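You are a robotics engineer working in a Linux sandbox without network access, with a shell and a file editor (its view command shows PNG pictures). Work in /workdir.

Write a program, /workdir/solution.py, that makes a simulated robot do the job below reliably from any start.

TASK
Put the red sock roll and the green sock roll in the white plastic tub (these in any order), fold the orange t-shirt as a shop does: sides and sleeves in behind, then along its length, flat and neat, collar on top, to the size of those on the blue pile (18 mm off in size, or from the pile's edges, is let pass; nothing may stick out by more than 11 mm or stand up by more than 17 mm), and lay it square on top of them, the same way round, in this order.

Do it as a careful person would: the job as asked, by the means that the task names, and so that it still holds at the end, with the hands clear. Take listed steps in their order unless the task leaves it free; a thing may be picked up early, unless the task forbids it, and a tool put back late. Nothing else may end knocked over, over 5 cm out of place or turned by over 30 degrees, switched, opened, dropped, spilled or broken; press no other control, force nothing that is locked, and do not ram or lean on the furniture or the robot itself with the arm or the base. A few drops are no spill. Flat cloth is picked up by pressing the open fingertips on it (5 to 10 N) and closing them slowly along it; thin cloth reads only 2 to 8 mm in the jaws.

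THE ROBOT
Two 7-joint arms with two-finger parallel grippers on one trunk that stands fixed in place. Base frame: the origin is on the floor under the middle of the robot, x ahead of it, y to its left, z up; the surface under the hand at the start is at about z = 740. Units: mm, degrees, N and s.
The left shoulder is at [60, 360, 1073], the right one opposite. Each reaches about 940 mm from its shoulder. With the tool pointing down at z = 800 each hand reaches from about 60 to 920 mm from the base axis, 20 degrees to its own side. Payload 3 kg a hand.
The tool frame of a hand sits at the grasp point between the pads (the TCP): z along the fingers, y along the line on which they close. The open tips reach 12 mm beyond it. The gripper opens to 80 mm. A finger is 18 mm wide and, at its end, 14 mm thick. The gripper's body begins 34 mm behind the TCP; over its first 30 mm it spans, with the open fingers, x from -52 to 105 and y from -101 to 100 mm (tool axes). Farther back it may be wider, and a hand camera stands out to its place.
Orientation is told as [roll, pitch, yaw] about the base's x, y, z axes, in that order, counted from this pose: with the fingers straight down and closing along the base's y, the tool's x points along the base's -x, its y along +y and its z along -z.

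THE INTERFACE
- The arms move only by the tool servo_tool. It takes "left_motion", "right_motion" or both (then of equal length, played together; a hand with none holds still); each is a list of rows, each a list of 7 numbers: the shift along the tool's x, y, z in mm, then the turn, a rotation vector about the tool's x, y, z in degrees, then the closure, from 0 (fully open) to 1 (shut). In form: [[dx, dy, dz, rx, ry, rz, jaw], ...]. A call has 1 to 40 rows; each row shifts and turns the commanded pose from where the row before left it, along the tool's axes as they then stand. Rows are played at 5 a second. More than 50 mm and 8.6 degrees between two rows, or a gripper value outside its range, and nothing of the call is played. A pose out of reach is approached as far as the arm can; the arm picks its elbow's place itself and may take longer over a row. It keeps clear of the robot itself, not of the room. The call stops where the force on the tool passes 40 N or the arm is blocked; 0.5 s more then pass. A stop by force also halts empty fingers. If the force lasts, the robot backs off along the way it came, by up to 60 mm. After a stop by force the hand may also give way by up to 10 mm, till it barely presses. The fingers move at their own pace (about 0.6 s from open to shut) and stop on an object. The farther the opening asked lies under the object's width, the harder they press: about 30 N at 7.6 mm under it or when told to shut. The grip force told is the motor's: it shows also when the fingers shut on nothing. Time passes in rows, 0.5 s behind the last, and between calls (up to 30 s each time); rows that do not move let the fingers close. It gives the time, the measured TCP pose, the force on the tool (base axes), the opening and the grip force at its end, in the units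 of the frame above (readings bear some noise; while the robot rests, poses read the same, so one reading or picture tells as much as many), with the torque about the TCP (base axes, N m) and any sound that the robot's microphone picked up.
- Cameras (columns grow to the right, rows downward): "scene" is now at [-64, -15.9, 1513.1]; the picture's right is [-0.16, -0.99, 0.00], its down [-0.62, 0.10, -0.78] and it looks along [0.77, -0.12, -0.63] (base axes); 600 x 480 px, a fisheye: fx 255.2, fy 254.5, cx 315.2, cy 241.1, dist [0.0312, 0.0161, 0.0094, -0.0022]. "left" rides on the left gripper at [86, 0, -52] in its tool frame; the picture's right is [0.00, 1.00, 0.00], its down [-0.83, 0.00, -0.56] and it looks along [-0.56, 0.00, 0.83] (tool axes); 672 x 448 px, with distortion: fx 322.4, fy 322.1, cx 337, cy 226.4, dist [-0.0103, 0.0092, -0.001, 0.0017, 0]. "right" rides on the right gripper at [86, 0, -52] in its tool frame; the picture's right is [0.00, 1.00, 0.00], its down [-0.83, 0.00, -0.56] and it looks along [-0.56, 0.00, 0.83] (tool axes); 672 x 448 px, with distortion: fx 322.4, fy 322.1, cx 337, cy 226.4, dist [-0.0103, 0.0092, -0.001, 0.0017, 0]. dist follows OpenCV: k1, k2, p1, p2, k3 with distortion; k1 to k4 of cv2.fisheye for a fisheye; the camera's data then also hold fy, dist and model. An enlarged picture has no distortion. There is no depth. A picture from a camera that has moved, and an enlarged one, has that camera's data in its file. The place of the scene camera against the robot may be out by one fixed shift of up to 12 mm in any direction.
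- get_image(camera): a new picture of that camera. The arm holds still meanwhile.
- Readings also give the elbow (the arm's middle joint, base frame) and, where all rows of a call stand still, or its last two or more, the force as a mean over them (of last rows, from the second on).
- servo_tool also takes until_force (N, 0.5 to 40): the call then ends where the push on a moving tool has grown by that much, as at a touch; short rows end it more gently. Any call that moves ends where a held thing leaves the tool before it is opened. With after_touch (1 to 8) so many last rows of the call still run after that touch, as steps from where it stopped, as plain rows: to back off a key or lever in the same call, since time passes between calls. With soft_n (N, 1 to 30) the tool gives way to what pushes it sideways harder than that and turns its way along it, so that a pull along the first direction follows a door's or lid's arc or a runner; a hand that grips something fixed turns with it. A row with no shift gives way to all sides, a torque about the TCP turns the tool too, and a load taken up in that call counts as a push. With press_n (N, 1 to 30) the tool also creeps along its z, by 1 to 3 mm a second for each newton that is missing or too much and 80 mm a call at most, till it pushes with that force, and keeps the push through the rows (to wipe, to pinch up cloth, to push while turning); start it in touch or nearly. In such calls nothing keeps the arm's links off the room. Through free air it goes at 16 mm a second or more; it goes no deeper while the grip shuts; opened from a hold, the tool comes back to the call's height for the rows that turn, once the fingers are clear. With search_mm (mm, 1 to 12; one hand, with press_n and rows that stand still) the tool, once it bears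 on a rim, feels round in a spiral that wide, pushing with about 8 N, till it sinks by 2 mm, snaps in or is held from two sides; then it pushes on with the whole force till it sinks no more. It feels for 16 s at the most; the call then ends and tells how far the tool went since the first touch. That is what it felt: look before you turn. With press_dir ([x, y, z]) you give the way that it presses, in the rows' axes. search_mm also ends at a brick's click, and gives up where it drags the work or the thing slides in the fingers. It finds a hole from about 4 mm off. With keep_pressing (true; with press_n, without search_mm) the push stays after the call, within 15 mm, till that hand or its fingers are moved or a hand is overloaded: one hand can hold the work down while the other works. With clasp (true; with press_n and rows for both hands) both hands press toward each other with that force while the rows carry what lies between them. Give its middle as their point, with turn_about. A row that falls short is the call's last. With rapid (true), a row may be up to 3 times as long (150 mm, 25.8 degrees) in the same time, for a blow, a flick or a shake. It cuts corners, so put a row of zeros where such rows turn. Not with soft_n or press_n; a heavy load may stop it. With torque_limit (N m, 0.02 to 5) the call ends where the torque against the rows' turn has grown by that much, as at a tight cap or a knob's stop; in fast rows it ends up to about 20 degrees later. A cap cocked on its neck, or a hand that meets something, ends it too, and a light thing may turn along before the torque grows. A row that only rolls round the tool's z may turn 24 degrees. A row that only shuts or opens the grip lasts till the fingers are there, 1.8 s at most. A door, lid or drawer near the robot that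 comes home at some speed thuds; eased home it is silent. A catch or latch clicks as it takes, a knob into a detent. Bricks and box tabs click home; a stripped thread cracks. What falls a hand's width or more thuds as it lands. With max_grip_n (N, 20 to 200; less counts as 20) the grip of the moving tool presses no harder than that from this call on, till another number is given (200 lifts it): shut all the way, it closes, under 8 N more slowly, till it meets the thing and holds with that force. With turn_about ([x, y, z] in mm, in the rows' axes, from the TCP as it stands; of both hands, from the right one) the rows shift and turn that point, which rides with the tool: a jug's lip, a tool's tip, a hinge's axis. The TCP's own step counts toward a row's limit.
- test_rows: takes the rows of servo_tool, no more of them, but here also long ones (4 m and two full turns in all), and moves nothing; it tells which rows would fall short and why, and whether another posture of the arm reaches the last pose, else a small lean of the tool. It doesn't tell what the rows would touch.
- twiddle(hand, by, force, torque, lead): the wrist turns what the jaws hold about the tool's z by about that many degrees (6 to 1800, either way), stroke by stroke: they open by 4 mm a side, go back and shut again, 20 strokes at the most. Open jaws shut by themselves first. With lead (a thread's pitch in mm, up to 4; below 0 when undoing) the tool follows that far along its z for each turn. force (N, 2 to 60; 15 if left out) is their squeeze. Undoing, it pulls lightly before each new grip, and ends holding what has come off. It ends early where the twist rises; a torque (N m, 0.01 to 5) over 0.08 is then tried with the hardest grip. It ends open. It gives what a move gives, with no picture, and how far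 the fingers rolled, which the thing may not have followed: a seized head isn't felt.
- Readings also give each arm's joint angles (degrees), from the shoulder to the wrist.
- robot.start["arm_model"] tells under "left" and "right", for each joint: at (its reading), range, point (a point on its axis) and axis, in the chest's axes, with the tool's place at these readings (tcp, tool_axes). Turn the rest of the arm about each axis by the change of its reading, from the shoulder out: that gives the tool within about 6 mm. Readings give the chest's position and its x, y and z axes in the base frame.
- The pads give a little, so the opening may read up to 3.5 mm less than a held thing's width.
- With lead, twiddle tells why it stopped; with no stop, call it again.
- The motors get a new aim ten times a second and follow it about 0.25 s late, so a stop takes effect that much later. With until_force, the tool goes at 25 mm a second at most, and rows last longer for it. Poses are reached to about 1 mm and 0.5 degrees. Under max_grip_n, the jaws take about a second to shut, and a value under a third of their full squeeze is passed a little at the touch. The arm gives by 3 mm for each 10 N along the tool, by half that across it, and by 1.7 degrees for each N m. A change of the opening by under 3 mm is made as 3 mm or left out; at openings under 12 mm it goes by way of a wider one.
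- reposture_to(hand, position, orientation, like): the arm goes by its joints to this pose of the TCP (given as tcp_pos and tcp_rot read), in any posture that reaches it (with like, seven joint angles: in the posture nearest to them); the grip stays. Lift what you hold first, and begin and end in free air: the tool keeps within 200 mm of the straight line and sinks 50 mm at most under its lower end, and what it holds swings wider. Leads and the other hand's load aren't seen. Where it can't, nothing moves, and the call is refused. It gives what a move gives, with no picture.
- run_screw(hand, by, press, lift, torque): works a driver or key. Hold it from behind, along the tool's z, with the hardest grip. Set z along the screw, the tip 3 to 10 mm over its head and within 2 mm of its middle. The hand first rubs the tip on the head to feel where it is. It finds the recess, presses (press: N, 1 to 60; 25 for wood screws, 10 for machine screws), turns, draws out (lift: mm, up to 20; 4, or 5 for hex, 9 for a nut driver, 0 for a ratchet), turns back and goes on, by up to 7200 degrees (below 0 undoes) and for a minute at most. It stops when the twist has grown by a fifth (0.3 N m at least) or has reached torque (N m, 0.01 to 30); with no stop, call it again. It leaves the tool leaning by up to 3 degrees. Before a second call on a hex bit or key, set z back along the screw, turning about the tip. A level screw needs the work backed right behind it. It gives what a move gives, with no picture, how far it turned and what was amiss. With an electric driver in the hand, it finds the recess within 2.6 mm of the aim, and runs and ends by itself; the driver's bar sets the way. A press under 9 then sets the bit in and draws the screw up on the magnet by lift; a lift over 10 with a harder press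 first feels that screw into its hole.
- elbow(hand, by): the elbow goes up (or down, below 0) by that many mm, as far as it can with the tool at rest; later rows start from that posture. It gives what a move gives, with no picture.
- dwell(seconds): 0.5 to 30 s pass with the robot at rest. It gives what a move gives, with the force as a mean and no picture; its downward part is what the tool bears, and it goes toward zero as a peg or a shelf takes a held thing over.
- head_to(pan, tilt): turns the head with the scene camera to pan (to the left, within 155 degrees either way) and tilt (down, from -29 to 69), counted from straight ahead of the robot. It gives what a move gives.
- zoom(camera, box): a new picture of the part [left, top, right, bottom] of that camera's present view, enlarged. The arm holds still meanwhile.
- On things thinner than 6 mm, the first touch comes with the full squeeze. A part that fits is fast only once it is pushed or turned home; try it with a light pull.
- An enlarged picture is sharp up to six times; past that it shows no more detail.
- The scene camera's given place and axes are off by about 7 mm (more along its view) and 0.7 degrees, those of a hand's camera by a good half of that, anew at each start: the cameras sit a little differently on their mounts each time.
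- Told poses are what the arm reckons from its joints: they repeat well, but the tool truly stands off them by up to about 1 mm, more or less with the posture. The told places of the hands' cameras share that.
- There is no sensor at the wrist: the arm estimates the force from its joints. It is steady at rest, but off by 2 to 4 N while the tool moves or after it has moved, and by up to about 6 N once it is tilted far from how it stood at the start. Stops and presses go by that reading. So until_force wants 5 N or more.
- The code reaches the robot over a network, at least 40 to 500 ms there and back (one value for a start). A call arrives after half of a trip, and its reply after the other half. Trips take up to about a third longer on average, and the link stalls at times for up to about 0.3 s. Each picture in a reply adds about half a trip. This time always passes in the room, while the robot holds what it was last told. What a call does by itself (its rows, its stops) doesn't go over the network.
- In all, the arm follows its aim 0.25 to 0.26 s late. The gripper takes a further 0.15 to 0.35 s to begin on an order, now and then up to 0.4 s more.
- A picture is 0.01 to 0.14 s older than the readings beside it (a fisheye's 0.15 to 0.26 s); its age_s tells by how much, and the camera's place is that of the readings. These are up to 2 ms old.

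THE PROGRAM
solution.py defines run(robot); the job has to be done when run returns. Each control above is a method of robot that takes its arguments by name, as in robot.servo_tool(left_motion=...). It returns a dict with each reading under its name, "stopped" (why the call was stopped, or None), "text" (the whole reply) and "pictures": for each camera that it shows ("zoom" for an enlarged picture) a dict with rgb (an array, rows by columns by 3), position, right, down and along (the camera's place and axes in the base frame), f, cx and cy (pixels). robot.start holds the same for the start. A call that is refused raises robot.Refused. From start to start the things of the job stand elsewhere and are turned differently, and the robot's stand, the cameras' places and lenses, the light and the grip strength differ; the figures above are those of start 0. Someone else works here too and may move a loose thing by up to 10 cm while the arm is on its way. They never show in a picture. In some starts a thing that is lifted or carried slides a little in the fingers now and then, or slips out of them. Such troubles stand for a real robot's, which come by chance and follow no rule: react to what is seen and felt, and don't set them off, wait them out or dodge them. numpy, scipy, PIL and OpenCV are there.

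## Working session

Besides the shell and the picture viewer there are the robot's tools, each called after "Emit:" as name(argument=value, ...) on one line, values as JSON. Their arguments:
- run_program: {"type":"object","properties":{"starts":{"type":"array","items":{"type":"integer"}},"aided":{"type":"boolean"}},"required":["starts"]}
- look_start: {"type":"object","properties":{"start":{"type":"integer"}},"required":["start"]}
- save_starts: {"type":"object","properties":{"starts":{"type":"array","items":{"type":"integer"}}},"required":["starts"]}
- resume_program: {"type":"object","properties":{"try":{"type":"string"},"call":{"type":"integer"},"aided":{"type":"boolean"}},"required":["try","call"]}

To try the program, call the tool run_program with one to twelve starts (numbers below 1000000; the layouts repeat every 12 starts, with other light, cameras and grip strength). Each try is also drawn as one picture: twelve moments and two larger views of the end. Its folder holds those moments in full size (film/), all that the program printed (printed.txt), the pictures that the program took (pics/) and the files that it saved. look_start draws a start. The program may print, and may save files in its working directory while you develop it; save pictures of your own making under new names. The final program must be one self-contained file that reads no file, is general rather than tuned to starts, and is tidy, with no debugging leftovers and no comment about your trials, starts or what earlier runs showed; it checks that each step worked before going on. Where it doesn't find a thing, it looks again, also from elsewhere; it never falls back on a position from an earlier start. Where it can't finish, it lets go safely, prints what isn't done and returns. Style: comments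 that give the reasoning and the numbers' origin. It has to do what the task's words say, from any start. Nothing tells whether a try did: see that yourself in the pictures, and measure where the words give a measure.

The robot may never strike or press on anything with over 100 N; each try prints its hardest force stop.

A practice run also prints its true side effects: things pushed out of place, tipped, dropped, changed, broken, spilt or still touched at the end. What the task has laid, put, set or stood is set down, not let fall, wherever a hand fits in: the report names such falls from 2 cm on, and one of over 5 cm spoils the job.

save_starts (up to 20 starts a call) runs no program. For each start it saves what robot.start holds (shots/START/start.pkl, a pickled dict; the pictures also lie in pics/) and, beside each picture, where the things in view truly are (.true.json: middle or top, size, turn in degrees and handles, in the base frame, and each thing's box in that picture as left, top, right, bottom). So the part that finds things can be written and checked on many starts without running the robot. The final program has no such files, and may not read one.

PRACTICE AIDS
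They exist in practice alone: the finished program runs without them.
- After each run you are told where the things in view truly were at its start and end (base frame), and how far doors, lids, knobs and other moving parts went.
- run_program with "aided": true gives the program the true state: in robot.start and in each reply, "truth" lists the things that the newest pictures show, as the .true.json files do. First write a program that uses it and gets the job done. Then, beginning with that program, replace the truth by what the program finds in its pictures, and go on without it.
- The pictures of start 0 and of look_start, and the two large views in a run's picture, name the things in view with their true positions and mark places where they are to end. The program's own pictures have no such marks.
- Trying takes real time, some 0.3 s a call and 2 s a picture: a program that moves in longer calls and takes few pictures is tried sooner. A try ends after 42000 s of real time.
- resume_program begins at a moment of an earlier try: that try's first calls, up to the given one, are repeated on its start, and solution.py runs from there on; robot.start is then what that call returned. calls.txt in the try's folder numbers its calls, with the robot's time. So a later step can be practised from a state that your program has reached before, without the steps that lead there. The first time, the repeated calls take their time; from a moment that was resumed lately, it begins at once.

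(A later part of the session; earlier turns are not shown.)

```bash
cd /workdir; cat src/c_vision.py src/d_cell.py
```

```text
# ---------------------------------------------------------------- seeing
# Pictures are redrawn as plans: views from straight above of a level plane, GRID mm to a pixel,
# with the far side up and the robot's left on the left.

GRID = 1.5
PLAN_X = 1270.0 - GRID * np.arange(560)
PLAN_Y = 750.0 - GRID * np.arange(1060)


def project(picture, points):
    """Column and row at which points of the base frame appear in a picture."""
    d = np.asarray(points, float) - picture["position"]
    depth = np.maximum(d @ picture["along"], 1e-6)
    x, y = d @ picture["right"] / depth, d @ picture["down"] / depth
    if picture.get("model") == "fisheye":
        r = np.hypot(x, y) + 1e-9
        t, k = np.arctan(r), picture["dist"]
        s = t * (1 + k[0] * t ** 2 + k[1] * t ** 4 + k[2] * t ** 6 + k[3] * t ** 8) / r
        x, y = x * s, y * s
    elif "dist" in picture:
        k1, k2, p1, p2, k3 = picture["dist"]
        r2 = np.minimum(x * x + y * y, 4.0)
        s = 1 + k1 * r2 + k2 * r2 ** 2 + k3 * r2 ** 3
        x, y = (x * s + 2 * p1 * x * y + p2 * (r2 + 2 * x * x), y * s + p1 * (r2 + 2 * y * y) + 2 * p2 * x * y)
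    return picture["cx"] + picture["f"] * x, picture["cy"] + picture.get("fy", picture["f"]) * y


def to_base(rows, columns):
    return np.stack([PLAN_X[0] - GRID * np.asarray(rows), PLAN_Y[0] - GRID * np.asarray(columns)], -1)


def to_plan(points):
    """Column and row in a plan of flat points."""
    points = np.asarray(points, float)
    return np.stack([(PLAN_Y[0] - points[..., 1]) / GRID, (PLAN_X[0] - points[..., 0]) / GRID], -1)


def plan(picture, z, layer):
    """A layer (an array the size of the picture) redrawn on the level plane at height z."""
    grid = np.stack(np.broadcast_arrays(PLAN_X[:, None], PLAN_Y[None, :], z), -1).astype(np.float32)
    u, v = project(picture, grid)
    return cv2.remap(layer, u.astype(np.float32), v.astype(np.float32), cv2.INTER_LINEAR)


def unhidden(picture):
    """Pixels of a hand camera that its own open fingers, low on both sides, cannot cover."""
    v, u = np.indices(picture["rgb"].shape[:2])
    down, aside = (v - picture["cy"]) / picture["f"], np.abs(u - picture["cx"]) / picture["f"]
    return (down < 0.245) | (aside < 0.32) | (aside > 0.4 + down)


def tints(picture):
    """Log red/green, log blue/green and log brightness, each less that of the wooden top.

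    Ratios do not change in a shadow, and taking the wood's off removes the camera's colour cast.
    """
    logs = np.log(cv2.GaussianBlur(picture["rgb"], (0, 0), 0.7).astype(np.float32) + 3)
    t = np.dstack([logs[..., 0] - logs[..., 1], logs[..., 2] - logs[..., 1], logs[..., 1]])
    # The wood is sought among the pixels that show the plane of the top within the arms' reach.
    # Under all casts its ratios lie near 0.22 and -0.33, so the search starts there.
    u, v = project(picture, np.mgrid[560:1100:6, -450:350:6, TABLE:TABLE + 1].reshape(3, -1).T)
    seen = (u >= 0) & (u < t.shape[1]) & (v >= 0) & (v < t.shape[0])
    some, wood = t[v[seen].astype(int), u[seen].astype(int)], np.array([0.22, -0.33, 4.8])
    for spread in (0.13, 0.09, 0.06):
        near = (np.abs(some[:, :2] - wood[:2]).max(1) < spread) & (some[:, 2] > 4.0)
        if near.sum() > 50:
            wood = np.median(some[near], axis=0)
    return t - wood.astype(np.float32)


def coloured(picture, colour):
    """Mask of a colour. The bounds lie about half way between its tints and the wood's (0, 0)."""
    red, blue, light = np.moveaxis(tints(picture), -1, 0)
    if colour == "orange":                    # tints about (0.16, -0.41)
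        mask = (red - blue > 0.27) & (blue < -0.14) & (red > -0.02) & (red < 0.45) & (light > -2.0)
    elif colour == "red":                     # (0.73, 0.23)
        mask = (red > 0.42) & (light > -1.8)
    elif colour == "green":                   # (-0.66, -0.15)
        mask = (red < -0.3) & (blue < 0.12) & (red + blue < -0.35) & (light > -1.8)
    elif colour == "blue":                    # (-0.48, 0.6), against grey as well
        mask = (blue - red > 0.72) & (blue > 0.35)
    elif colour == "wood":
        mask = (np.abs(red) < 0.13) & (np.abs(blue) < 0.14) & (light > -1.0)
    else:                                     # white or grey, (-0.2, 0.25)
        mask = (blue - red > 0.2) & (blue - red < 0.72) & (blue > 0.08) & (light > -1.6)
    return mask.astype(np.float32)


def patches(mask, least):
    """The connected patches of a plan mask with at least that area (mm2), largest first."""
    count, labels, stats, _ = cv2.connectedComponentsWithStats(mask.astype(np.uint8), connectivity=4)
    order = sorted(range(1, count), key=lambda k: -stats[k, cv2.CC_STAT_AREA])
    return [labels == k for k in order if stats[k, cv2.CC_STAT_AREA] * GRID ** 2 >= least]


def points_of(mask):
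    return to_base(*np.nonzero(mask))


def opened(mask, size):
    disc = cv2.getStructuringElement(cv2.MORPH_ELLIPSE, (size, size))
    return cv2.morphologyEx(mask.astype(np.uint8), cv2.MORPH_OPEN, disc) > 0


def box_round(points, top):
    middle, (a, b), turn = cv2.minAreaRect(points.astype(np.float32))
    return Box(middle, wrap(turn if a >= b else turn + 90, 180), max(a, b) + GRID, min(a, b) + GRID, top)


# colour, the lowest and highest level of its outline, its top, and its rough length and width
THINGS = {
    "red sock roll": ("red", 754.0, 770.0, 785.0, 66.0, 46.0),
    "green sock roll": ("green", 754.0, 770.0, 785.0, 66.0, 46.0),
    "tub": ("grey", 750.0, 785.0, 785.0, 182.0, 129.0),
    "basket": ("grey", 750.0, 800.0, 800.0, 310.0, 234.0),
    "pile": ("blue", 750.0, 776.0, 781.0, 226.0, 205.0),
    "full pile": ("blue", 750.0, 790.0, 781.0, 240.0, 214.0),
}
# What lies in or on a thing belongs to its footprint.
CONTENTS = {"basket": ("orange",), "tub": ("red", "green"), "full pile": ("orange",)}


def find_box(picture, name, left_edge=np.inf):
    """The footprint of a thing that is wholly in view, or None.

    Redrawn at its top's height, a thing's sides smear toward the camera; redrawn at its foot's,
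    away from it. What both plans share is the footprint. Past the table's left edge lies the room,
    which is as grey as the basket.
    """
    colour, low, high, top, length, width = THINGS[name]
    mask, clear = coloured(picture, colour), unhidden(picture).astype(np.float32)
    for content in CONTENTS.get(name, ()):
        mask = np.maximum(mask, cv2.dilate(coloured(picture, content), np.ones((5, 5))))
    shared = (plan(picture, low, mask * clear) > 0.5) & (plan(picture, high, mask * clear) > 0.5) & (PLAN_Y < left_edge)
    unseen = np.minimum(plan(picture, low, clear), plan(picture, high, clear)) < 0.5
    unseen = cv2.dilate(unseen.astype(np.uint8), np.ones((5, 5))) > 0
    for patch in patches(opened(binary_fill_holes(shared), 19 if name == "basket" else 3), 0.45 * length * width):
        box = box_round(points_of(patch), top)
        # A thing that touches the edge of the view may be cut off, so its size must fit closely.
        allowed = 0.06 if (patch & unseen).any() else 0.15 if name == "basket" else 0.25
        if max(abs(box.length / length - 1), abs(box.width / width - 1)) < allowed:
            return box
    return None


def table_edges(picture):
    """The least x and the greatest y of the top, as far as the picture shows it."""
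    top = points_of(patches(opened(plan(picture, TABLE, coloured(picture, "wood")) > 0.5, 7), 0.0)[0])
    return np.percentile(top[:, 0], 0.3) - GRID, np.percentile(top[:, 1], 99.85) + GRID


def remounted(picture, error):
    """The picture's camera data corrected by a mount error (shift in mm, turn in degrees; tool axes)."""
    tool = picture["tool"]
    turn = tool @ Rotation.from_rotvec(error[3:], degrees=True).as_matrix() @ tool.T
    return dict(picture, position=picture["position"] + tool @ error[:3],
                **{axis: turn @ picture[axis] for axis in ("right", "down", "along")})


def wood_grain(picture):
    """The grain of the bare top in the plan, and where it can be trusted."""
    t = tints(picture)
    bare = (np.abs(t[..., :2]).max(-1) < 0.16) & unhidden(picture)
    bare = cv2.morphologyEx(bare.astype(np.uint8), cv2.MORPH_CLOSE, np.ones((3, 3)))
    light = plan(picture, TABLE, np.ascontiguousarray(t[..., 2]))
    trusted = cv2.erode((plan(picture, TABLE, bare.astype(np.float32)) > 0.9).astype(np.uint8), np.ones((13, 13)))
    return (cv2.GaussianBlur(light, (0, 0), 0.8) - cv2.GaussianBlur(light, (0, 0), 4.0)) * trusted, trusted


def grain_matches(first, second, half=22, search=18):
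    """Pairs of flat points that show the same spot of grain in two plans, with how sharply they fit."""
    (grain, trusted), (other, also) = first, second
    share = cv2.blur((trusted & also).astype(np.float32), (2 * half + 1, 2 * half + 1))
    edge, pairs = half + search, []
    for i in range(edge, share.shape[0] - edge, half):
        for j in range(edge, share.shape[1] - edge, half):
            if share[i, j] < 0.9:
                continue
            score = cv2.matchTemplate(other[i - edge:i + edge + 1, j - edge:j + edge + 1],
                                      grain[i - half:i + half + 1, j - half:j + half + 1], cv2.TM_CCORR_NORMED)
            r, c = np.unravel_index(np.argmax(score), score.shape)
            if score[r, c] < 0.4 or min(r, c) == 0 or max(r, c) == 2 * search:
                continue
            # A parabola through the peak gives its place between pixels and its sharpness.
            before, after = np.array([score[r - 1, c], score[r, c - 1]]), np.array([score[r + 1, c], score[r, c + 1]])
            bend = 2 * score[r, c] - before - after + 1e-6
            shift = np.array([r, c]) - search + (after - before) / (2 * bend)
            pairs.append((to_base(i, j), to_base(i + shift[0], j + shift[1]), np.sqrt(bend)))
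    return pairs


def mount_errors(pictures):
    """Each hand camera's error on its mount, from views of the top with the wrists turned differently.

    The told places are off by about 4 mm and 0.4 degrees, which is over 10 mm on the table. The
    true mounts are those with which all views put each spot of grain in the same place.
    """
    part = {"left": slice(0, 6), "right": slice(6, 12)}
    likely = np.tile([4.0] * 3 + [0.4] * 3, 2)
    errors = np.zeros(12)
    for search in (18, 5):
        views = [remounted(p, errors[part[p["hand"]]]) for p in pictures]
        grains = [wood_grain(v) for v in views]
        links = []
        for a in range(len(views)):
            for b in range(a):
                pairs = grain_matches(grains[a], grains[b], search=search)
                if pairs:
                    here, there, weight = map(np.array, zip(*pairs))
                    rays = [(np.c_[flat, np.full(len(flat), TABLE)] - views[k]["position"]) @ camera_axes(views[k])
                            for k, flat in ((a, here), (b, there))]
                    links.append((a, b, *rays, weight))
        if not links:
            break

        def misfit(trial):
            cameras = [remounted(p, trial[part[p["hand"]]]) for p in pictures]
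            rest = [(on_table(cameras[a], ra) - on_table(cameras[b], rb)) * w * 3 for a, b, ra, rb, w in links]
            return np.concatenate([r.ravel() for r in rest] + [trial / likely])

        errors = least_squares(misfit, errors, loss="cauchy" if search < 10 else "soft_l1", x_scale=likely).x
    return {hand: errors[part[hand]] for hand in HANDS}


def camera_axes(picture):
    return np.stack([picture["right"], picture["down"], picture["along"]], 1)


def on_table(picture, rays):
    rays = rays @ camera_axes(picture).T
    return picture["position"][:2] + rays[:, :2] * ((TABLE - picture["position"][2]) / rays[:, 2:])


# ---------------------------------------------------------------- the work place

CLEAR = TABLE + 115                           # tips at this height pass over all that is on the table


class Cell:
    """The robot at its table: its arms, its corrected cameras and what it has found there."""

    def __init__(self, robot):
        self.robot = robot
        self.arms = Arms(robot)
        self.errors = {h: np.zeros(6) for h in HANDS}
        self.boxes = {}                       # where the things are now
        self.home = {}                        # where those were that have been pushed aside
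        self.front = None                     # x of the table's front edge
        self.left_edge = np.inf               # y of its left edge
        self.lane = None                      # y of the middle of the shirt when it lies open

    def picture(self, hand):
        raw = self.robot.get_image(camera=hand)["pictures"][hand]
        return remounted(dict(raw, hand=hand, tool=tool_axes(self.arms.at(hand))), self.errors[hand])

    def parked(self, hand):
        """High on the hand's own side, out of the other's way."""
        return pose((500.0, 540.0 * SIDE[hand]), TABLE + 290)

    def viewpoint(self, hand, y, lean=-10.0):
        """Leaned back a little at this height, the camera sees from the table's front edge to x = 930."""
        y = np.clip(y * SIDE[hand], -100.0, 540.0) * SIDE[hand]
        return pose((670.0, y), TABLE + 363, lean=(lean, 0.0))

    def travel(self, **goals):
        """Take empty hands to poses in free air, rising first where they are low."""
        here = {h: self.arms.at(h) for h in goals}
        low = {h: changed(p, z=CLEAR) for h, p in here.items() if p[2] < CLEAR - 5}
        self.arms.must(*([low] if low else []), goals)

    def view(self, hand, y, lean=-10.0):
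        goals, other = {hand: self.viewpoint(hand, y, lean)}, OTHER[hand]
        if abs(self.arms.at(other)[1] - goals[hand][1]) < 330 and not self.arms.holds(other):
            goals[other] = self.parked(other)
        self.travel(**goals)
        return self.picture(hand)

    def find(self, name, hand, picture=None):
        """Look for a thing: in the picture at hand, where it was last seen, then along the table."""
        box = find_box(picture, name, self.left_edge) if picture else None
        places = [(hand, self.boxes[name].middle[1])] if name in self.boxes else []
        places += [(h, y * SIDE[h]) for h in (hand, OTHER[hand]) for y in (330.0, 130.0, 530.0)]
        for h, y in places:
            far = name == "tub" or name in self.boxes and self.boxes[name].middle[0] > 850
            for lean in (14.0, 26.0) if far else (-6.0, -16.0):
                box = box or find_box(self.view(h, y, lean), name, self.left_edge)
        if box is None:
            raise Trouble("the %s was not found" % name)
        self.boxes[name] = box
        return box

    def survey(self):
        """Calibrate both hand cameras on the bare middle of the table, then find its edges and the things."""
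        pictures = []
        for hand in HANDS:
            side = SIDE[hand]
            for goal in (pose((640.0, 130.0 * side), TABLE + 358, 0.0, lean=(-10.0, 0.0)),
                         pose((660.0, 60.0 * side), TABLE + 218, -90.0 * side),
                         pose((705.0, 40.0 * side), TABLE + 248, -180.0 * side, lean=(25.0, 0.0))):
                self.arms.must({hand: goal, OTHER[hand]: self.parked(OTHER[hand])})
                pictures.append(self.picture(hand))
        self.errors = mount_errors(pictures)
        self.front = table_edges(remounted(pictures[0], self.errors["left"]))[0]
        self.travel(**{h: self.viewpoint(h, 350.0 * SIDE[h], -6.0) for h in HANDS})
        picture = self.picture("left")
        self.left_edge = table_edges(picture)[1]
        self.find("basket", "left", picture)
        self.find("pile", "right", self.picture("right"))

    def obstacles(self):
        return [self.boxes[name] for name in ("basket", "pile", "tub") if name in self.boxes]

    def slide(self, name, hand, goal, contact, within):
        """Slide a thing until it is seen to be within that many mm of the box goal, or three times.

        contact(box, way, play) is the hand's pose against the box that moves it that way, or that
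        many mm short of it. Both open fingers bear on the thing, 94 mm apart, so that it takes the
        hand's turn as well.
        """
        for _ in range(3):
            box = self.boxes[name]
            way = goal.middle - box.middle
            if np.linalg.norm(way) < within:
                break
            self.home.setdefault(name.split()[-1], box)
            start = contact(box, way, 18.0)
            self.travel(**{hand: changed(start, z=CLEAR)})
            if self.arms.go({hand: changed(start, z=box.top + 12), "speed": 30}, {hand: start, "speed": 14}):
                self.arms.go({hand: contact(box, way, 0.0), "speed": 9}, {hand: contact(goal, way, 0.0), "speed": 22},
                             {hand: contact(goal, way, 12.0)})
                self.boxes[name] = goal
            self.find(name, hand)
        return self.boxes[name]

    def move_basket(self, goal, within):
        """Push the empty basket away by its near wall, or draw it back by the inside of that wall."""
        def contact(box, way, play):
            # Half a finger is 9 mm. The tips reach 22 mm below the rim, so the body stays above it.
            # Leaned the way they go, they meet the wall first and do not wedge its rim down.
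            beyond, lean = (-4 - play, 18.0) if way[0] > 0 else (20 + play, 0.0)
            along = heading(box.turn)
            return pose(box.middle + (beyond - box.length / 2) * along, box.top - 22, box.turn, OPEN, lean * along)

        return self.slide("basket", "left", goal, contact, within)

    def move_pile(self, goal, within, name="pile"):
        """Push the pile sideways by its lower shirt, which carries what lies on it."""
        def contact(box, way, play):
            # The folded shirts narrow toward the fold, so their sides slant by about 4 degrees.
            # The lean keeps all but the tips off the upper layers.
            side = np.sign(way[1])
            inward = side * across(heading(box.turn - 4 * side))
            return pose(box.middle - (112 + play) * inward, TABLE + 11, box.turn + 90 - 4 * side, OPEN, (15 if side > 0 else 25) * inward)

        return self.slide(name, "right", goal, contact, within)
```

```bash
cd /workdir; cat src/e_socks.py src/f_outline.py src/g_cloth.py
```

```text
# ---------------------------------------------------------------- socks
# The tub stands at the end of the arm's reach. The hand gets there only leaning outward, and it
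# can lean only with its camera on the far side. So a roll is taken across its width with that
# lean, turned to point away from the robot and set down in one half of the tub.

SOCKS = ("red sock roll", "green sock roll")
SOCK_SLOT = 35.0                              # half a roll and some play from the tub's middle
SOCK_FREE = 60.0                              # a roll is 53 mm wide when the jaws stop squeezing it
SOCK_OFFSET = 6.0                             # gripped this far toward its near end, for reach
SOCK_LEAN = 26.0


def over_tub(cell, hand, opening):
    """Look down into the tub from above its near side, and note where it stands now.

    A held roll hides the lower half of the picture. What is left spans 210 mm of the table, so
    a tub that was moved may take a second look from farther out or in.
    """
    tub = cell.boxes["tub"]
    out = unit(tub.middle - shoulder(hand)[:2])
    for short in (120.0, 60.0, 180.0, 230.0):
        cell.travel(**{hand: pose(tub.middle - short * out, TABLE + 310, bearing(out) - 180 * SIDE[hand], opening, 25 * out)})
        picture = cell.picture(hand)
        seen = find_box(picture, "tub")
        if seen:
            cell.boxes["tub"] = seen
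            return picture
    raise Trouble("the tub is out of sight")


def socks_in_tub(cell, picture):
    """The middles of the rolls that lie in the tub."""
    inside = {}
    for name in SOCKS:
        points = points_of(opened(plan(picture, TABLE + 30, coloured(picture, THINGS[name][0])) > 0.5, 3))
        # A wall or the other roll may hide much of a roll, whose outline has 3000 mm2.
        if len(points) * GRID ** 2 > 500 and cell.boxes["tub"].gap(np.median(points, axis=0)) < -8:
            inside[name] = np.median(points, axis=0)
    return inside


def take_sock(cell, hand, name):
    arms = cell.arms
    sock = cell.find(name, hand)
    for _ in range(4):
        # The camera looks along the roll. It goes to the side that needs the least winding of the wrist.
        yaw = min((sock.turn + k * 180 for k in range(-2, 3)), key=lambda y: abs(y + 100 * SIDE[hand]))
        toward = -heading(yaw)
        cell.travel(**{hand: pose(sock.middle - 50 * toward, TABLE + 125, yaw, OPEN, 12 * toward)})
        # A last look from close by, in case the roll was moved while the arm was on its way.
        again = find_box(cell.picture(hand), name)
        if again is None or np.linalg.norm(again.middle - sock.middle) > 8 or abs(wrap(again.turn - sock.turn, 180)) > 12:
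            sock = cell.boxes[name] = again or cell.find(name, hand)
            continue
        pile = cell.boxes["pile"]
        level = pile.top if pile.gap(again.middle) < 0 else TABLE
        grips = [pose(again.middle - SOCK_OFFSET * toward, level + 15, yaw, 76.0, lean * toward)
                 for lean in np.arange(SOCK_LEAN, -1.0, -2.0)]
        grip = next((p for p in grips if clearance(p, cell.obstacles()) >= 5), grips[-1])
        arms.must({hand: changed(grip, z=grip[2] + 50)})
        if arms.go({hand: grip, "speed": 10}, until_force=10):
            arms.go({hand: changed(grip, opening=SHUT)})
        arms.go({hand: changed(arms.at(hand), z=grip[2] + 100), "speed": 30})
        return arms.holds(hand) and arms.width(hand) > 12
    return False


def set_sock_down(cell, hand, taken):
    """Set the held roll in the half of the tub that is free. Returns without it if it was lost."""
    arms = cell.arms
    over_tub(cell, hand, SHUT)
    tub = cell.boxes["tub"]
    along = heading(tub.turn)
    out = across(along) * np.sign(across(along) @ (tub.middle - shoulder(hand)[:2]))
    slots = [tub.middle + s * SOCK_SLOT * along for s in (-1, 1)]
    slot = max(slots, key=lambda s: min([np.linalg.norm(s - t) for t in taken] or [np.linalg.norm(s - shoulder(hand)[:2])]))
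    # The tub is 119 mm wide inside and the roll 64 mm long, so the roll may lie 12 mm short of the middle.
    spot = pose(slot - (12 + SOCK_OFFSET) * out, TABLE + 19, arms.at(hand)[3], SHUT, SOCK_LEAN * out)
    spot[3] += wrap(bearing(-out) - spot[3])
    # With more lean the gripper's body comes down to the rim, and the roll is let go some mm higher.
    spot[2] += max(0.0, tub.top + 2 - body_points(reachable(hand, spot))[:, 2].min())
    arms.must({hand: changed(spot, z=TABLE + 100)}, {hand: changed(spot, z=TABLE + 68), "speed": 20})
    if arms.holds(hand):
        arms.go({hand: spot, "speed": 8}, until_force=7)
        arms.go({hand: changed(arms.at(hand), opening=SOCK_FREE)})
    arms.must({hand: changed(arms.at(hand), z=CLEAR), "speed": 25})


def put_socks_away(cell, hand="right"):
    cell.find("tub", hand)
    inside = {}
    for _ in range(7):
        left_out = [name for name in SOCKS if name not in inside]
        if not left_out:
            return
        try:
            if take_sock(cell, hand, left_out[0]):
                set_sock_down(cell, hand, list(inside.values()))
        except Trouble as trouble:
            print("socks:", trouble)
        if cell.arms.holds(hand):
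            raise Trouble("no way to set the %s down" % left_out[0])
        inside = socks_in_tub(cell, over_tub(cell, hand, OPEN))
    raise Trouble("the sock rolls are not both in the tub")


# ---------------------------------------------------------------- the shirt's outline
# Points of the flat shirt are given as (aside, down): mm from its middle line and from the line
# through the collar's tips. The figures are measured on pictures of the shirt lying flat.

NECK = [(0, 18), (30, 13), (57, 0), (69, 11)]
SHOULDER = [(152, 44), (215, 80)]
CUFF = [(273, 127), (222, 212)]
HALF_WIDTH, LENGTH = 180.0, 485.0


def mirrored(points):
    return [(-aside, down) for aside, down in reversed(points)]


# Stretches of the outline, all running round the shirt the same way, for the side with aside > 0.
TOP_PART = mirrored(NECK[1:]) + NECK + SHOULDER
SLEEVE_PART = NECK + SHOULDER + CUFF
HEM_PART = [(HALF_WIDTH, LENGTH - 140), (HALF_WIDTH, LENGTH), (HALF_WIDTH - 170, LENGTH)]


class Lie:
    """How a flat part of the shirt lies: where its pattern's origin is, and the bearing of "down"."""

    def __init__(self, origin, turn, misfit=0.0):
        self.origin, self.turn, self.misfit = np.asarray(origin, float), turn, misfit

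    def at(self, points):
        points = np.asarray(points, float)
        return self.origin + points[..., 1:] * heading(self.turn) - points[..., :1] * across(heading(self.turn))

    def pattern(self, points):
        d = np.asarray(points, float) - self.origin
        return np.stack([-d @ across(heading(self.turn)), d @ heading(self.turn)], -1)


class Sight:
    """The shirt as one picture shows it on the level plane at height z."""

    def __init__(self, picture, z, front):
        self.picture, self.z = picture, z
        found = patches(opened(plan(picture, z, coloured(picture, "orange")) > 0.5, 3), 2500.0)
        if not found:
            raise Trouble("the shirt is not in view")
        self.mask = found[0]
        self.points = points_of(self.mask)
        # Where the cloth hangs over the table's edge or leaves the picture, its outline tells nothing.
        shown = plan(picture, z, unhidden(picture).astype(np.float32)) > 0.9
        self.known = (cv2.erode(shown.astype(np.uint8), np.ones((5, 5))) > 0) & (PLAN_X[:, None] > front)
        depth = [cv2.distanceTransform(m.astype(np.uint8), cv2.DIST_L2, 5) for m in (~self.mask, self.mask)]
        self.outside = GRID * (depth[0] - depth[1] + self.mask - 0.5)
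        contours = cv2.findContours(self.mask.astype(np.uint8), cv2.RETR_EXTERNAL, cv2.CHAIN_APPROX_NONE)[0]
        columns, rows = max(contours, key=len)[:, 0].T
        self.rim = to_base(rows, columns)[self.known[rows, columns]]

    def _errors(self, points, wanted, order):
        """By how much points are farther out of the cloth than wanted. Unseen ones count as 6 mm."""
        columns, rows = np.moveaxis(to_plan(points), -1, 0)
        error = map_coordinates(self.outside, [rows, columns], order=order, mode="nearest") - wanted
        return np.where(map_coordinates(self.known, [rows, columns], order=0), error, 6.0)

    def fit(self, part, side, turn, leeway):
        """The lie at which a stretch of the pattern, on that side (1 or -1), best follows the outline.

        Probes 4 mm inside and outside of the stretch are tried all along the outline and at all
        turns within the leeway, and the best tries are refined. The misfit is their mean error in mm.
        """
        corners = np.array(part, float)
        run = np.r_[0.0, np.cumsum(np.linalg.norm(np.diff(corners, axis=0), axis=1))]
        line = np.stack([np.interp(np.arange(0.0, run[-1], 8.0), run, c) for c in corners.T], 1)
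        step = np.gradient(line, axis=0)
        outward = np.c_[step[:, 1], -step[:, 0]] / np.linalg.norm(step, axis=1)[:, None]
        probes = np.vstack([line + 4 * outward, line - 4 * outward]) * (side, 1)
        wanted = np.repeat([4.0, -4.0], len(line))
        anchor = line[len(line) // 4] * (side, 1)
        tries = []
        for angle in np.arange(turn - leeway, turn + leeway + 1, 5.0):
            shape = Lie((0, 0), angle).at(probes - anchor)
            cost = np.minimum(np.abs(self._errors(self.rim[::3, None] + shape, wanted, 0)), 12).mean(1)
            tries.append((cost.min(), *self.rim[::3][cost.argmin()], angle))
        lies = []
        for _, *guess in sorted(tries)[:3]:
            best = least_squares(lambda g: self._errors(Lie(g[:2], g[2]).at(probes - anchor), wanted, 1), guess,
                                 loss="cauchy", f_scale=2.0, x_scale=(1, 1, 0.4), max_nfev=20)
            lies.append(Lie(Lie(best.x[:2], best.x[2]).at(-anchor), best.x[2], np.minimum(np.abs(best.fun), 12).mean()))
        return min(lies, key=lambda lie: lie.misfit)

    def tip(self, direction):
        """The shirt's farthest point that way, and the direction from it into the cloth."""
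        reach = self.points @ direction
        tip = self.points[reach > reach.max() - 3].mean(0)
        return tip, unit(self.points[np.linalg.norm(self.points - tip, axis=1) < 45].mean(0) - tip)

    def edge(self, lie, side, begin, end):
        """How far aside, at those two distances down, the straight line along one long edge runs."""
        aside, down = lie.pattern(self.points).T
        steps = np.arange(begin, end, 10.0)
        bands = [(d + 5, (side * aside[(down >= d) & (down < d + 10)]).max()) for d in steps if ((down >= d) & (down < d + 10)).any()]
        at, reach = np.array(bands).T
        line = least_squares(lambda k: np.interp(at, (begin, end), k) - reach, [np.median(reach)] * 2, loss="cauchy", f_scale=2.0)
        return side * line.x

    def ends(self, lie, aside):
        """How far down the cloth begins and ends on the line that far aside."""
        across_line, down = lie.pattern(self.points).T
        down = down[np.abs(across_line - aside) < 4]
        if len(down) < 100:
            raise Trouble("the shirt is not where its outline said")
        return np.percentile(down, [0.2, 99.8]) + (-GRID / 2, GRID / 2)

    def ring(self, lie):
        """How much darker than the cloth beside it the seam is that only the front's collar has.

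        That seam follows an ellipse 67 mm wide and 70 mm deep. It is sought within 8 mm of there.
        """
        light = np.log(cv2.GaussianBlur(self.picture["rgb"][..., 1].astype(np.float32), (0, 0), 0.5) + 3)
        angles = np.radians(np.arange(-58.0, 59.0, 1.5))
        shifts = np.mgrid[-8:9:1.0, -3:14:1.0].reshape(2, -1).T[:, None]

        def along(grown):
            flat = lie.at(shifts + np.c_[(67 + grown) * np.sin(angles), (70 + grown) * np.cos(angles)])
            columns, rows = project(self.picture, np.dstack([flat, np.full(flat.shape[:2], self.z)]))
            return map_coordinates(light, [rows, columns], order=1, mode="nearest")

        return np.clip((along(-4.0) + along(9.0)) / 2 - along(0.0), -0.1, 0.1).mean(1).max()


# ---------------------------------------------------------------- handling cloth

PINCH_FORCE = 8.0                             # flat cloth wants 5 to 10 N
PINCH = 40.0                                  # opening that gathers a ridge of 20 mm between the pads
RIDGE = PINCH / 2
LOOSE = 48.0                                  # opening that lets a bunch of cloth go
AJAR = 16.0                                   # and one that just frees a ridge


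def touching(p, level=TABLE):
    """Pose p at the height at which the lowest corner of its fingers, 18 by 14 mm, meets the level."""
    axes = tool_axes(p)
    return changed(p, z=level + 9 * abs(axes[2, 0]) + (p[6] / 2 + 14) * abs(axes[2, 1]))


def pinch_pose(cell, hand, xy, ridge, opening=PINCH, slack=0.0):
    """The best pose that pinches up a ridge with about that bearing at the flat point xy.

    The hand leans where reach or the things on the table ask for it, rather about the line of
    closing than along it, since both tips should touch.
    """
    options = [(abs(tilt) + 3 * abs(cant) + 0.8 * abs(off) + 0.1 * abs(yaw - ridge), yaw, tilt, cant)
               for off in np.arange(-slack, slack + 1, 10.0) for k in range(-2, 3)
               for yaw in [ridge + off + 180 * k] if yaw_fits(hand, xy, yaw)
               for tilt in range(-36, 21, 4) for cant in (-12, -6, 0, 6, 12)]
    for _, yaw, tilt, cant in sorted(options):
        p = touching(pose(xy, TABLE, yaw, opening, tilt * heading(yaw) + cant * across(heading(yaw))))
        if wrist_distance(hand, p) <= WRIST_REACH and clearance(p, cell.obstacles()) >= 5:
            return p
    raise Trouble("the %s hand cannot pinch at %s" % (hand, np.round(xy)))


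def pinch(cell, **grips):
    """Press the open tips on the cloth and shut them. A hand that caught nothing tries again, wider and slower."""
    arms = cell.arms

    def above(height, speed, **change):
        return {**{h: changed(p, z=p[2] + height, **change) for h, p in grips.items()}, "speed": speed}

    arms.must(above(85, ROW_SHIFT), above(35, 25), above(8, 14))
    for closing_rows, next_opening in ((1, 46.0), (3, 58.0), (3, None)):
        here = {h: arms.at(h) for h in grips}
        # Pressing creeps at 16 mm a second or more. Seven rows cover the last 8 mm and build up the force.
        if not arms.go({**here, "rows": 7}, {**{h: changed(p, opening=SHUT) for h, p in here.items()}, "rows": closing_rows},
                       press_n=PINCH_FORCE):
            arms.go({h: changed(arms.at(h), opening=SHUT) for h in grips})
        grips = {h: p for h, p in grips.items() if not arms.holds(h)}
        if not grips:
            return
        if next_opening:
            arms.must(above(8, 14, opening=SHUT), above(8, 14, opening=next_opening))
    raise Trouble("a pinch caught no cloth")


def pinch_tip(cell, hand, tip, inward):
    """Take a corner of the shirt, with the ridge running into the cloth."""
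    ridge = -90 * SIDE[hand] + wrap(bearing(inward) + 90 * SIDE[hand])
    pinch(cell, **{hand: pinch_pose(cell, hand, tip + 17 * inward, ridge, 46.0, slack=40.0)})


def carry(cell, *legs, **options):
    """Move hands that hold the shirt, and make sure that they still do."""
    holding = [h for h in HANDS if cell.arms.holds(h)]
    done = cell.arms.go(*legs, **options)
    if not all(cell.arms.holds(h) for h in holding if cell.arms.opening[h] == SHUT):
        raise Trouble("the shirt slipped out of the fingers")
    if not done and not options:
        raise Trouble("a move with the shirt was cut short: %s" % (cell.arms.now["stopped"] or "out of reach"))
    return done


def release(poses):
    """The legs that let the cloth go at these poses and rise from it."""
    loose = {h: changed(p, opening=LOOSE) for h, p in poses.items() if h in HANDS}
    return [loose, {**{h: changed(p, z=p[2] + 40) for h, p in loose.items()}, "speed": 20},
            {h: changed(p, z=max(p[2] + 60, CLEAR)) for h, p in loose.items()}]


def smooth_off(poses, outward):
    """The legs that let a fold go. The fingers barely open and leave it outward, laying its ridge over."""
    def moved(way, rise, speed):
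        return {**{h: changed(p, xy=p[:2] + way * outward, z=p[2] + rise, opening=AJAR) for h, p in poses.items() if h in HANDS},
                "speed": speed}

    return [moved(0, 0, 10), moved(36, 0, 12), moved(48, 30, 17), moved(48, 105, ROW_SHIFT)]


def keep_one(cell):
    """Open and park the hands, but for one that has hold of the shirt. Returns that hand, or None."""
    arms = cell.arms
    kept = next((h for h in HANDS if arms.holds(h)), None)
    idle = [h for h in HANDS if h != kept]
    arms.go({h: changed(arms.at(h), opening=OPEN) for h in idle})
    cell.travel(**{h: cell.parked(h) for h in idle})
    return kept


def look(cell, hand, y, z=TABLE + 3):
    return Sight(cell.view(hand, y), z, cell.front + 4)
```

```bash
cd /workdir; cat src/h_open.py src/i_fold.py src/x8.py
```

```text
# ---------------------------------------------------------------- opening the shirt out
# The lowest point of a hanging cloth is a corner, and a cloth that is trailed onto the table lies
# with that corner bare at its end. From a cuff it is the opposite corner of the hem. Held by
# those two, the other sleeve hangs free, and its shoulder is on the same side as the hem corner.
# Held by that shoulder and that corner, the whole shirt hangs open.

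DIAGONAL = 520.0                              # cuff to hem corner is 577 mm, less the grips and some slack
FOLD = 117.0                                  # half the pile's width, and 10 mm that the fold's roll takes
SHOULDER_GRIP, HEM_GRIP = (FOLD, 47.0), (FOLD, LENGTH - 14)       # a whole finger inside the edge
SIDE_SPAN = HEM_GRIP[1] - SHOULDER_GRIP[1]
CUFF_HANG = CUFF[0][0] + FOLD - RIDGE         # how low the far cuff hangs from a fold's line
BODY_HANG = HALF_WIDTH + FOLD - RIDGE         # and how low the far side of the body
FITS = 3.0                                    # a flat part fits the pattern to 1 or 2 mm, any other to 4 or more
FRONT_RING = 0.04                             # the front's collar seam reads 0.07 to 0.09, plain cloth 0.015


def empty_basket(cell):
    """Lift the heap out and trail it onto the table between the pile and the basket."""
    arms = cell.arms
    for height in (53.0, 35.0, 20.0, 20.0, None):
        picture = cell.view("left", cell.boxes["basket"].middle[1], -6.0)
        basket = cell.find("basket", "left", picture)
        cloth = points_of(opened(plan(picture, TABLE + 40, coloured(picture, "orange")) > 0.5, 5))
        cloth = cloth[basket.gap(cloth) < -12]
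        if len(cloth) * GRID ** 2 < 400:
            return
        if height is None:
            raise Trouble("the shirt is still in the basket")
        middle = cloth[np.argmin(np.linalg.norm(cloth - cloth.mean(0), axis=1))]
        along, aside = basket.local(middle)
        middle = basket.middle + np.clip(along, -120, 120) * heading(basket.turn) + np.clip(aside, -65, 65) * across(heading(basket.turn))
        grip = pose(middle, TABLE + height, basket.turn, PINCH)
        begin = max(cell.boxes["pile"].corners()[:, 1].max() + 50, -300.0)
        last = pose((660.0, basket.corners()[:, 1].min() - 70), TABLE + 60, 0.0, SHUT)
        try:
            arms.must({"left": changed(grip, z=CLEAR), "right": cell.parked("right")}, {"left": grip, "speed": 25},
                      {"left": changed(grip, opening=SHUT)})
            if arms.holds("left"):
                # The heap hangs 250 mm low. It goes down more gently than 45 degrees, so its end trails.
                carry(cell, {"left": pose(middle, TABLE + 350, 0.0, SHUT)}, {"left": changed(last, xy=(660.0, begin), z=TABLE + 300)},
                      {"left": changed(last, xy=(660.0, begin + 15), z=TABLE + 265)}, {"left": last, "speed": 40}, *release({"left": last}))
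        except Trouble as trouble:
            print("emptying the basket:", trouble)
            let_go(cell)


def make_room(cell):
    """Push the basket out of the arms' way, and choose where along the table the shirt is to lie."""
    basket = cell.boxes["basket"]
    cell.move_basket(basket.moved((895 + basket.length / 2, max(basket.middle[1], 240.0)), 0.0), 25.0)
    # The hem goes as far left as the right hand can follow, unless the pile or the table's end decide.
    hem = min(max(360.0, cell.boxes["pile"].corners()[:, 1].max() + 20 + LENGTH), cell.left_edge - 30)
    cell.lane = hem - (LENGTH - HEM_GRIP[1]) - SIDE_SPAN / 2


def trail(cell, hand, *legs):
    """Hang the shirt from the hand and trail it toward the hand's side, then go on with the legs."""
    def spot(x, y, height):
        return {hand: pose((x, 20.0 + y * SIDE[hand]), TABLE + height, -55.0 * SIDE[hand], SHUT)}

    # The shirt hangs 550 mm low from a corner. The hand stays high enough to keep it off the pile.
    here = cell.arms.at(hand)
    carry(cell, {hand: changed(here, z=max(here[2], TABLE + 150)), OTHER[hand]: cell.parked(OTHER[hand])},
          spot(700, -80, 610), {**spot(720, -110, 590), "rows": 2}, spot(670, 30, 470), spot(600, 230, 260), *legs)


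def let_go(cell):
    """Lay the shirt on the middle of the table if a hand has it, and open both hands."""
    hand = keep_one(cell)
    if hand:
        last = {hand: pose((660.0, 20.0 + 120 * SIDE[hand]), TABLE + 90, -55.0 * SIDE[hand], SHUT)}
        trail(cell, hand, last, *release(last))


def take_end(cell, hand):
    """Trail the shirt from the hand and take its end with the other."""
    other, side = OTHER[hand], SIDE[hand]
    trail(cell, hand)
    sight = look(cell, other, 20.0 - 130 * side, TABLE + 4)
    away = sight.points - cell.arms.at(hand)[:2]
    away = away[away[:, 1] * side < -60]
    if not len(away):
        raise Trouble("the end of the shirt is not in view")
    pinch_tip(cell, other, *sight.tip(unit(away[np.argmax(np.linalg.norm(away, axis=1))])))


def pair(x, y, span, height, lead=(0.0, 0.0), yaw=85.0):
    """Both shut hands side by side about y. The left one is ahead by lead, in x and in height."""
    return {"left": pose((x + lead[0], y + span / 2), TABLE + height + lead[1], -yaw, SHUT),
            "right": pose((x, y - span / 2), TABLE + height, yaw, SHUT)}


def draw_apart(cell, place, span):
    """Lift the shirt to place(span). False if it comes taut before the hands are that far apart."""
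    arms = cell.arms
    sure = min(np.linalg.norm(arms.at("left")[:3] - arms.at("right")[:3]) + 20, span - 10)
    carry(cell, {h: changed(arms.at(h), z=max(arms.at(h)[2], TABLE + 80)) for h in HANDS}, place(sure))
    return carry(cell, {**place(span), "speed": 5}, until_force=10)


def lay_diagonal(cell, y):
    """Trail the part below the taut diagonal onto the table, away from its edge, and let the right hand go."""
    # That part hangs 340 mm low. Its end is drawn over the table's front edge, which smooths it.
    end = {"left": pose((860.0, y + 230), TABLE + 75, -85.0, SHUT), "right": pose((830.0, y - 220), TABLE + 60, 85.0, SHUT)}
    carry(cell, pair(cell.front - 40, y, DIAGONAL, 400), pair(cell.front - 40, y, DIAGONAL, 270), pair(660, y, DIAGONAL, 170),
          pair(825, y + 10, DIAGONAL - 20, 95), end, *release({"right": end["right"]}))


def find_shirt(cell):
    """A sight of the whole shirt, wherever it lies on the table."""
    for hand, y in (("right", -120.0), ("left", 150.0), ("right", -400.0), ("left", 400.0)):
        try:
            sight = look(cell, hand, y, TABLE + 6)
        except Trouble:
            continue
        middle = sight.points[:, 1].mean()
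        return sight if abs(middle - y) < 120 else look(cell, "left" if middle > 0 else "right", middle, TABLE + 6)
    raise Lost("the shirt is not on the table")


def take_by_side(cell, tries):
    """End with the right hand on a shoulder and the left on the hem corner below it."""
    arms = cell.arms
    y = max(60.0, cell.boxes["pile"].corners()[:, 1].max() + 255)
    for attempt in range(tries):
        try:
            if not any(arms.holds(h) for h in HANDS):
                pinch_tip(cell, "right", *find_shirt(cell).tip(heading(-90 + 35 * (attempt % 3))))
            hand = "right" if arms.holds("right") else "left"
            take_end(cell, hand)
            if not draw_apart(cell, lambda span: pair(720, 40, span, 420), DIAGONAL):
                # The first grip was not on a corner, but the second is.
                carry(cell, {hand: changed(arms.at(hand), opening=OPEN)}, {hand: cell.parked(hand)})
                continue
            lay_diagonal(cell, y)
            sight = look(cell, "right", y - 90)
            lie, mirror = sight.fit(SLEEVE_PART, -1, 38.0, 45.0), sight.fit(SLEEVE_PART, 1, -38.0, 45.0)
            note("sleeve", lie, mirror)
            if lie.misfit < min(mirror.misfit, FITS + 0.5):
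                pinch(cell, right=pinch_pose(cell, "right", lie.at((-FOLD, SHOULDER_GRIP[1])), lie.turn, slack=30.0))
                return
            if mirror.misfit < FITS + 0.5:    # the left hand had the cuff: begin again from the free sleeve
                arms.must(*release({"left": arms.at("left")}), {"left": cell.parked("left")})
                tip = mirror.at(CUFF[0])
                pinch_tip(cell, "right", tip, unit(mirror.at((200.0, 140.0)) - tip))
        except Trouble as trouble:
            print("opening the shirt:", trouble)
            keep_one(cell)
    raise Trouble("the shirt could not be opened out")


def spread(cell, lead):
    """Draw the shirt over the table's front edge, away from the robot, which smooths its near side.

    The left hand is ahead by lead along the cloth if it holds the hem's corner, not the fold's line.
    """
    def at(x, height, slope):
        return pair(cell.front + x, cell.lane, SIDE_SPAN, height, lead * heading(slope))

    draw_apart(cell, lambda span: pair(620, cell.lane, span, CUFF_HANG + 40, (0.0, lead)), SIDE_SPAN)
    end = at(300, 35, 35)
    carry(cell, at(-60, CUFF_HANG + 20, 90), at(-60, 200, 90), at(70, 120, 55), {**at(260, 70, 40), "speed": 40},
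          {**end, "speed": 25}, *release(end))


def pinch_line(cell, right, left):
    ridge = bearing(left - right)
    pinch(cell, right=pinch_pose(cell, "right", right, ridge), left=pinch_pose(cell, "left", left, ridge - 180))


def open_out(cell, tries):
    """Lay the shirt face up, collar to the right, and take it by the ends of the near fold's line."""
    take_by_side(cell, tries)
    spread(cell, 60.0)
    for _ in range(3):
        sight = look(cell, "left", cell.lane - 20)
        top, hem = sight.fit(TOP_PART, -1, 90.0, 30.0), sight.fit(HEM_PART, -1, 90.0, 30.0)
        grips = top.at((-FOLD, SHOULDER_GRIP[1])), hem.at((-FOLD, HEM_GRIP[1]))
        span = np.linalg.norm(grips[1] - grips[0])
        note("spread", top, hem, span, sight.ring(top))
        if max(top.misfit, hem.misfit) > FITS + 1.5 or not SIDE_SPAN - 80 < span < SIDE_SPAN + 25:
            break
        pinch_line(cell, *grips)
        if sight.ring(top) > FRONT_RING and max(top.misfit, hem.misfit) < FITS and span > SIDE_SPAN - 25:
            return
        spread(cell, 0.0)                     # this turns the shirt over and smooths its other side
    raise Trouble("the shirt does not lie open")


# ---------------------------------------------------------------- folding
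# The shirt lies face up along the table with its collar to the right. Each fold is made the way
# it is done in the air: two hands pinch the ends of the fold's line and lift it, so that the
# part beyond hangs down, and that part is trailed under as the line is laid down again.

WIDTH = 211.0                                 # the pile's shirts look 205 to 215 mm wide
ROLL = 10.0                                   # a fold ends this far inside the line that was pinched
DRAG = 25.0                                   # a laid sheet is drawn on this far, which takes its slack out
LOW = 9.0                                     # height of the tips when they let a fold go


def laying(hang, low):
    """Way and height of a hand that lays a sheet down which hung that low and just touched.

    With way + height = hang the sheet would buckle, and on a circle it would drag all the time.
    The power 1.4 runs between the two.
    """
    heights = [h for h in hang * np.array([1.0, 0.7, 0.4, 0.15]) if h > low + 5]
    return [((hang ** 1.4 - h ** 1.4) ** (1 / 1.4), h) for h in heights] + [(hang + DRAG, low)]


def fold_near_side(cell):
    """Lift the whole shirt by the near fold's line and trail it toward the robot."""
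    def at(x, height, speed=ROW_SHIFT):
        return {**pair(cell.front + x, cell.lane, SIDE_SPAN, height, yaw=90.0), "speed": speed}

    # First the front is drawn over the table's edge, which turns back a corner that lies folded on it.
    carry(cell, at(20, 220), at(-60, CUFF_HANG + 15), at(-60, 150), at(70, 80), at(270, 70, 40), at(370, CUFF_HANG + 12))
    touch = 30 + RIDGE + BODY_HANG + DRAG
    path = [at(touch - way, height, 32) for way, height in laying(BODY_HANG, LOW)]
    carry(cell, at(378, CUFF_HANG, 15), *path, *smooth_off(path[-1], heading(180)))


def far_grips(cell):
    """The ends of the far fold's line, measured from the near fold."""
    sight = look(cell, "left", cell.lane - 20)
    top = sight.fit(TOP_PART, 1, 90.0, 25.0)
    span = (60.0, LENGTH - 20)
    near, far = sight.edge(top, -1, *span), sight.edge(top, 1, 260.0, span[1])
    note("near fold", top, near, far, sight.ring(top))
    if top.misfit > FITS + 0.5 or abs(near[0] + WIDTH / 2) > 22:
        raise Trouble("the near side is not folded as it should be")
    fold = top.at(np.c_[near, span])
    lie = Lie(fold[0], bearing(fold[1] - fold[0]))
    begin, end = sight.ends(lie, WIDTH + ROLL)
    return lie.at([(WIDTH + ROLL, begin + 17), (WIDTH + ROLL, end - 14)])


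def fold_far_side(cell):
    """Raise the far fold's line like a lid over the near fold, and tuck the far side under it."""
    right, left = far_grips(cell)
    pinch_line(cell, right, left)
    held, inward = {h: cell.arms.at(h) for h in HANDS}, across(unit(left - right))

    def at(way, height, speed):
        # The lean lifts the far end of the gripper's body over the basket's rim.
        return {**{h: changed(p, xy=p[:2] + way * inward, z=TABLE + height, lean=-8 * inward) for h, p in held.items()}, "speed": speed}

    # The sleeve hangs 136 mm low and the body's side 43 mm. Each needs as much way to lie down again.
    end = at(RIDGE - DRAG, LOW + 2, 16)
    carry(cell, at(35, 60, 35), at(100, 135, 40), at(160, 162, 35), at(148, 142, 25), at(62, 62, 28), at(22, 24, 20), end,
          *smooth_off(end, -inward))


def middle_grips(cell):
    """The far and the near grip for the fold across the strip."""
    sight = look(cell, "left", cell.lane - 20, TABLE + 7)
    box = box_round(sight.points, TABLE)
    lie = Lie(box.middle, 90 + wrap(box.turn - 90, 180))
    near, far = (sight.edge(lie, side, -190.0, 220.0) for side in (-1, 1))
    # The collar's tips are to end a little beyond the hem.
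    middle = (sight.ends(lie, 0.0)[1] - box.length / 2) / 2 + 4
    note("strip", box.middle, box.turn, box.length, box.width, near, far, far - near, middle)
    if np.abs(far - near - WIDTH).max() > 32 or abs(box.length - LENGTH) > 30:
        raise Trouble("the sides are not folded as they should be")
    return lie.at([(far.mean() - 14, middle), (near.mean() + 20, middle)]), box


def fold_onto_pile(cell, far, near):
    """Lift the strip by its middle, turn it and trail both halves onto the pile, the collar's on top."""
    pile = cell.boxes["pile"]
    turn, span = bearing(far - near), np.linalg.norm(far - near)
    # The wrists pass each other only if the near hand leans back.
    cell.travel(right=pose(near - (20, 150), CLEAR + 60, turn, PINCH, 20 * heading(turn)),
                left=pose(far + (0, 110), CLEAR + 60, turn - 180, PINCH))
    pinch(cell, left=touching(pose(far, TABLE + 3, turn - 180, PINCH)), right=touching(pose(near, TABLE + 3, turn, PINCH, 20 * heading(turn))))

    def at(middle, z, angle, speed):
        half = span / 2 * heading(angle)
        return {"left": pose(middle + half, z, angle - 180, SHUT), "right": pose(middle - half, z, angle, SHUT, 20 * heading(angle)),
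                "speed": speed}

    hang, here, along = LENGTH / 2 - RIDGE, (far + near) / 2, heading(pile.turn)
    last = pile.middle + (4 - 120 + RIDGE) * along
    touch, high = last + (hang + DRAG - 10) * along, pile.top + hang + 30
    carry(cell, *(at(here + (touch - here) * k, high, turn + (pile.turn + 90 - turn) * k, 40) for k in np.linspace(0, 1, 5)))
    path = [at(touch - min(way, hang + DRAG - 10) * along, pile.top + height, pile.turn + 90, 26) for way, height in laying(hang, LOW + 5)]
    carry(cell, {**path[0], "speed": 12}, *path[1:], *smooth_off(path[-1], -along))


def fold_and_stack(cell, tries):
    open_out(cell, tries)
    fold_near_side(cell)
    fold_far_side(cell)
    grips, strip = middle_grips(cell)
    # The left hand reaches the pile only if that is pushed up to the shirt.
    pile = cell.find("pile", "right")
    goal = pile.moved((668.0, strip.corners()[:, 1].min() - 125), 0.0)
    if goal.middle[1] > pile.middle[1] + 20:
        cell.move_pile(goal, 22.0)
    fold_onto_pile(cell, *grips)


def put_back(cell):
    """Return what was pushed aside."""
    if "basket" in cell.home:
        cell.move_basket(cell.home["basket"], 28.0)
    if "pile" in cell.home:
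        cell.boxes["full pile"] = cell.boxes["pile"]
        cell.move_pile(cell.home["pile"], 28.0, "full pile")


def note(what, *a):
    print(what, *[("[%s %.1f m%.1f]" % (x.origin, x.turn, x.misfit)) if isinstance(x, Lie) else np.round(x, 3) for x in a])

def which(robot):
    return min(STARTS, key=lambda n: np.linalg.norm(np.array(STARTS[n]) - np.r_[robot.start["left_tcp_pos"], robot.start["right_tcp_pos"]]))

_smooth = smooth_off
def inspect(cell):
    pile = cell.boxes["pile"]
    sight = look(cell, "right", pile.middle[1], pile.top + 14)
    b = box_round(sight.points, 0); print("packet", b.middle, b.turn, b.length, b.width, "pile", pile.middle, pile.turn)
    cell.travel(right=pose(pile.middle + (-10, -70), TABLE + 363, 0, OPEN, (-10, 0))); cell.picture("right")
    cell.travel(right=pose(pile.middle + (-20, -170), TABLE + 170, 90, OPEN, (0, 25))); cell.picture("right")
    cell.travel(right=pose(pile.middle + (-10, -70), TABLE + 363, 0, OPEN, (-10, 0)))

def run(robot):
    global smooth_off, DRAG
    cell = Cell(robot); arms = cell.arms
    n = which(robot); style = "ssr"[n % 3]; DRAG = (25.0, 12.0, 38.0, 25.0)[n // 3]
    print("variant", n, style, DRAG)
    def styled(poses, outward):
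        if style == "s": return _smooth(poses, outward)
        ajar = {h: changed(p, opening=AJAR) for h, p in poses.items() if h in HANDS}
        return [ajar, {**{h: changed(p, z=p[2] + 40) for h, p in ajar.items()}, "speed": 14}, {h: changed(p, z=p[2] + 105) for h, p in ajar.items()}]
    smooth_off = styled
    _look = look
    def look2(cell, hand, y, z=TABLE + 3):
        s = _look(cell, hand, y, z)
        if not any(arms.holds(h) for h in HANDS) and abs(y - cell.lane + 20) < 1: peek(cell, (235, 235, 385, 335))
        return s
    globals()["look"] = look2
    try:
        cell.survey()
        put_socks_away(cell)
        empty_basket(cell)
        make_room(cell); print("basket", cell.boxes["basket"].middle, cell.boxes["basket"].turn, "lane", cell.lane)
        fold_and_stack(cell, 3)
        inspect(cell)
    except (Trouble, Lost) as t:
        print("TROUBLE", t); peek(cell)
        if any(arms.holds(h) for h in HANDS): return
    try:
        put_back(cell); print("back", {k: (b.middle, b.turn) for k, b in cell.boxes.items()}, {k: (b.middle, b.turn) for k, b in cell.home.items()})
    except Trouble as t:
        print("TROUBLE", t)
```

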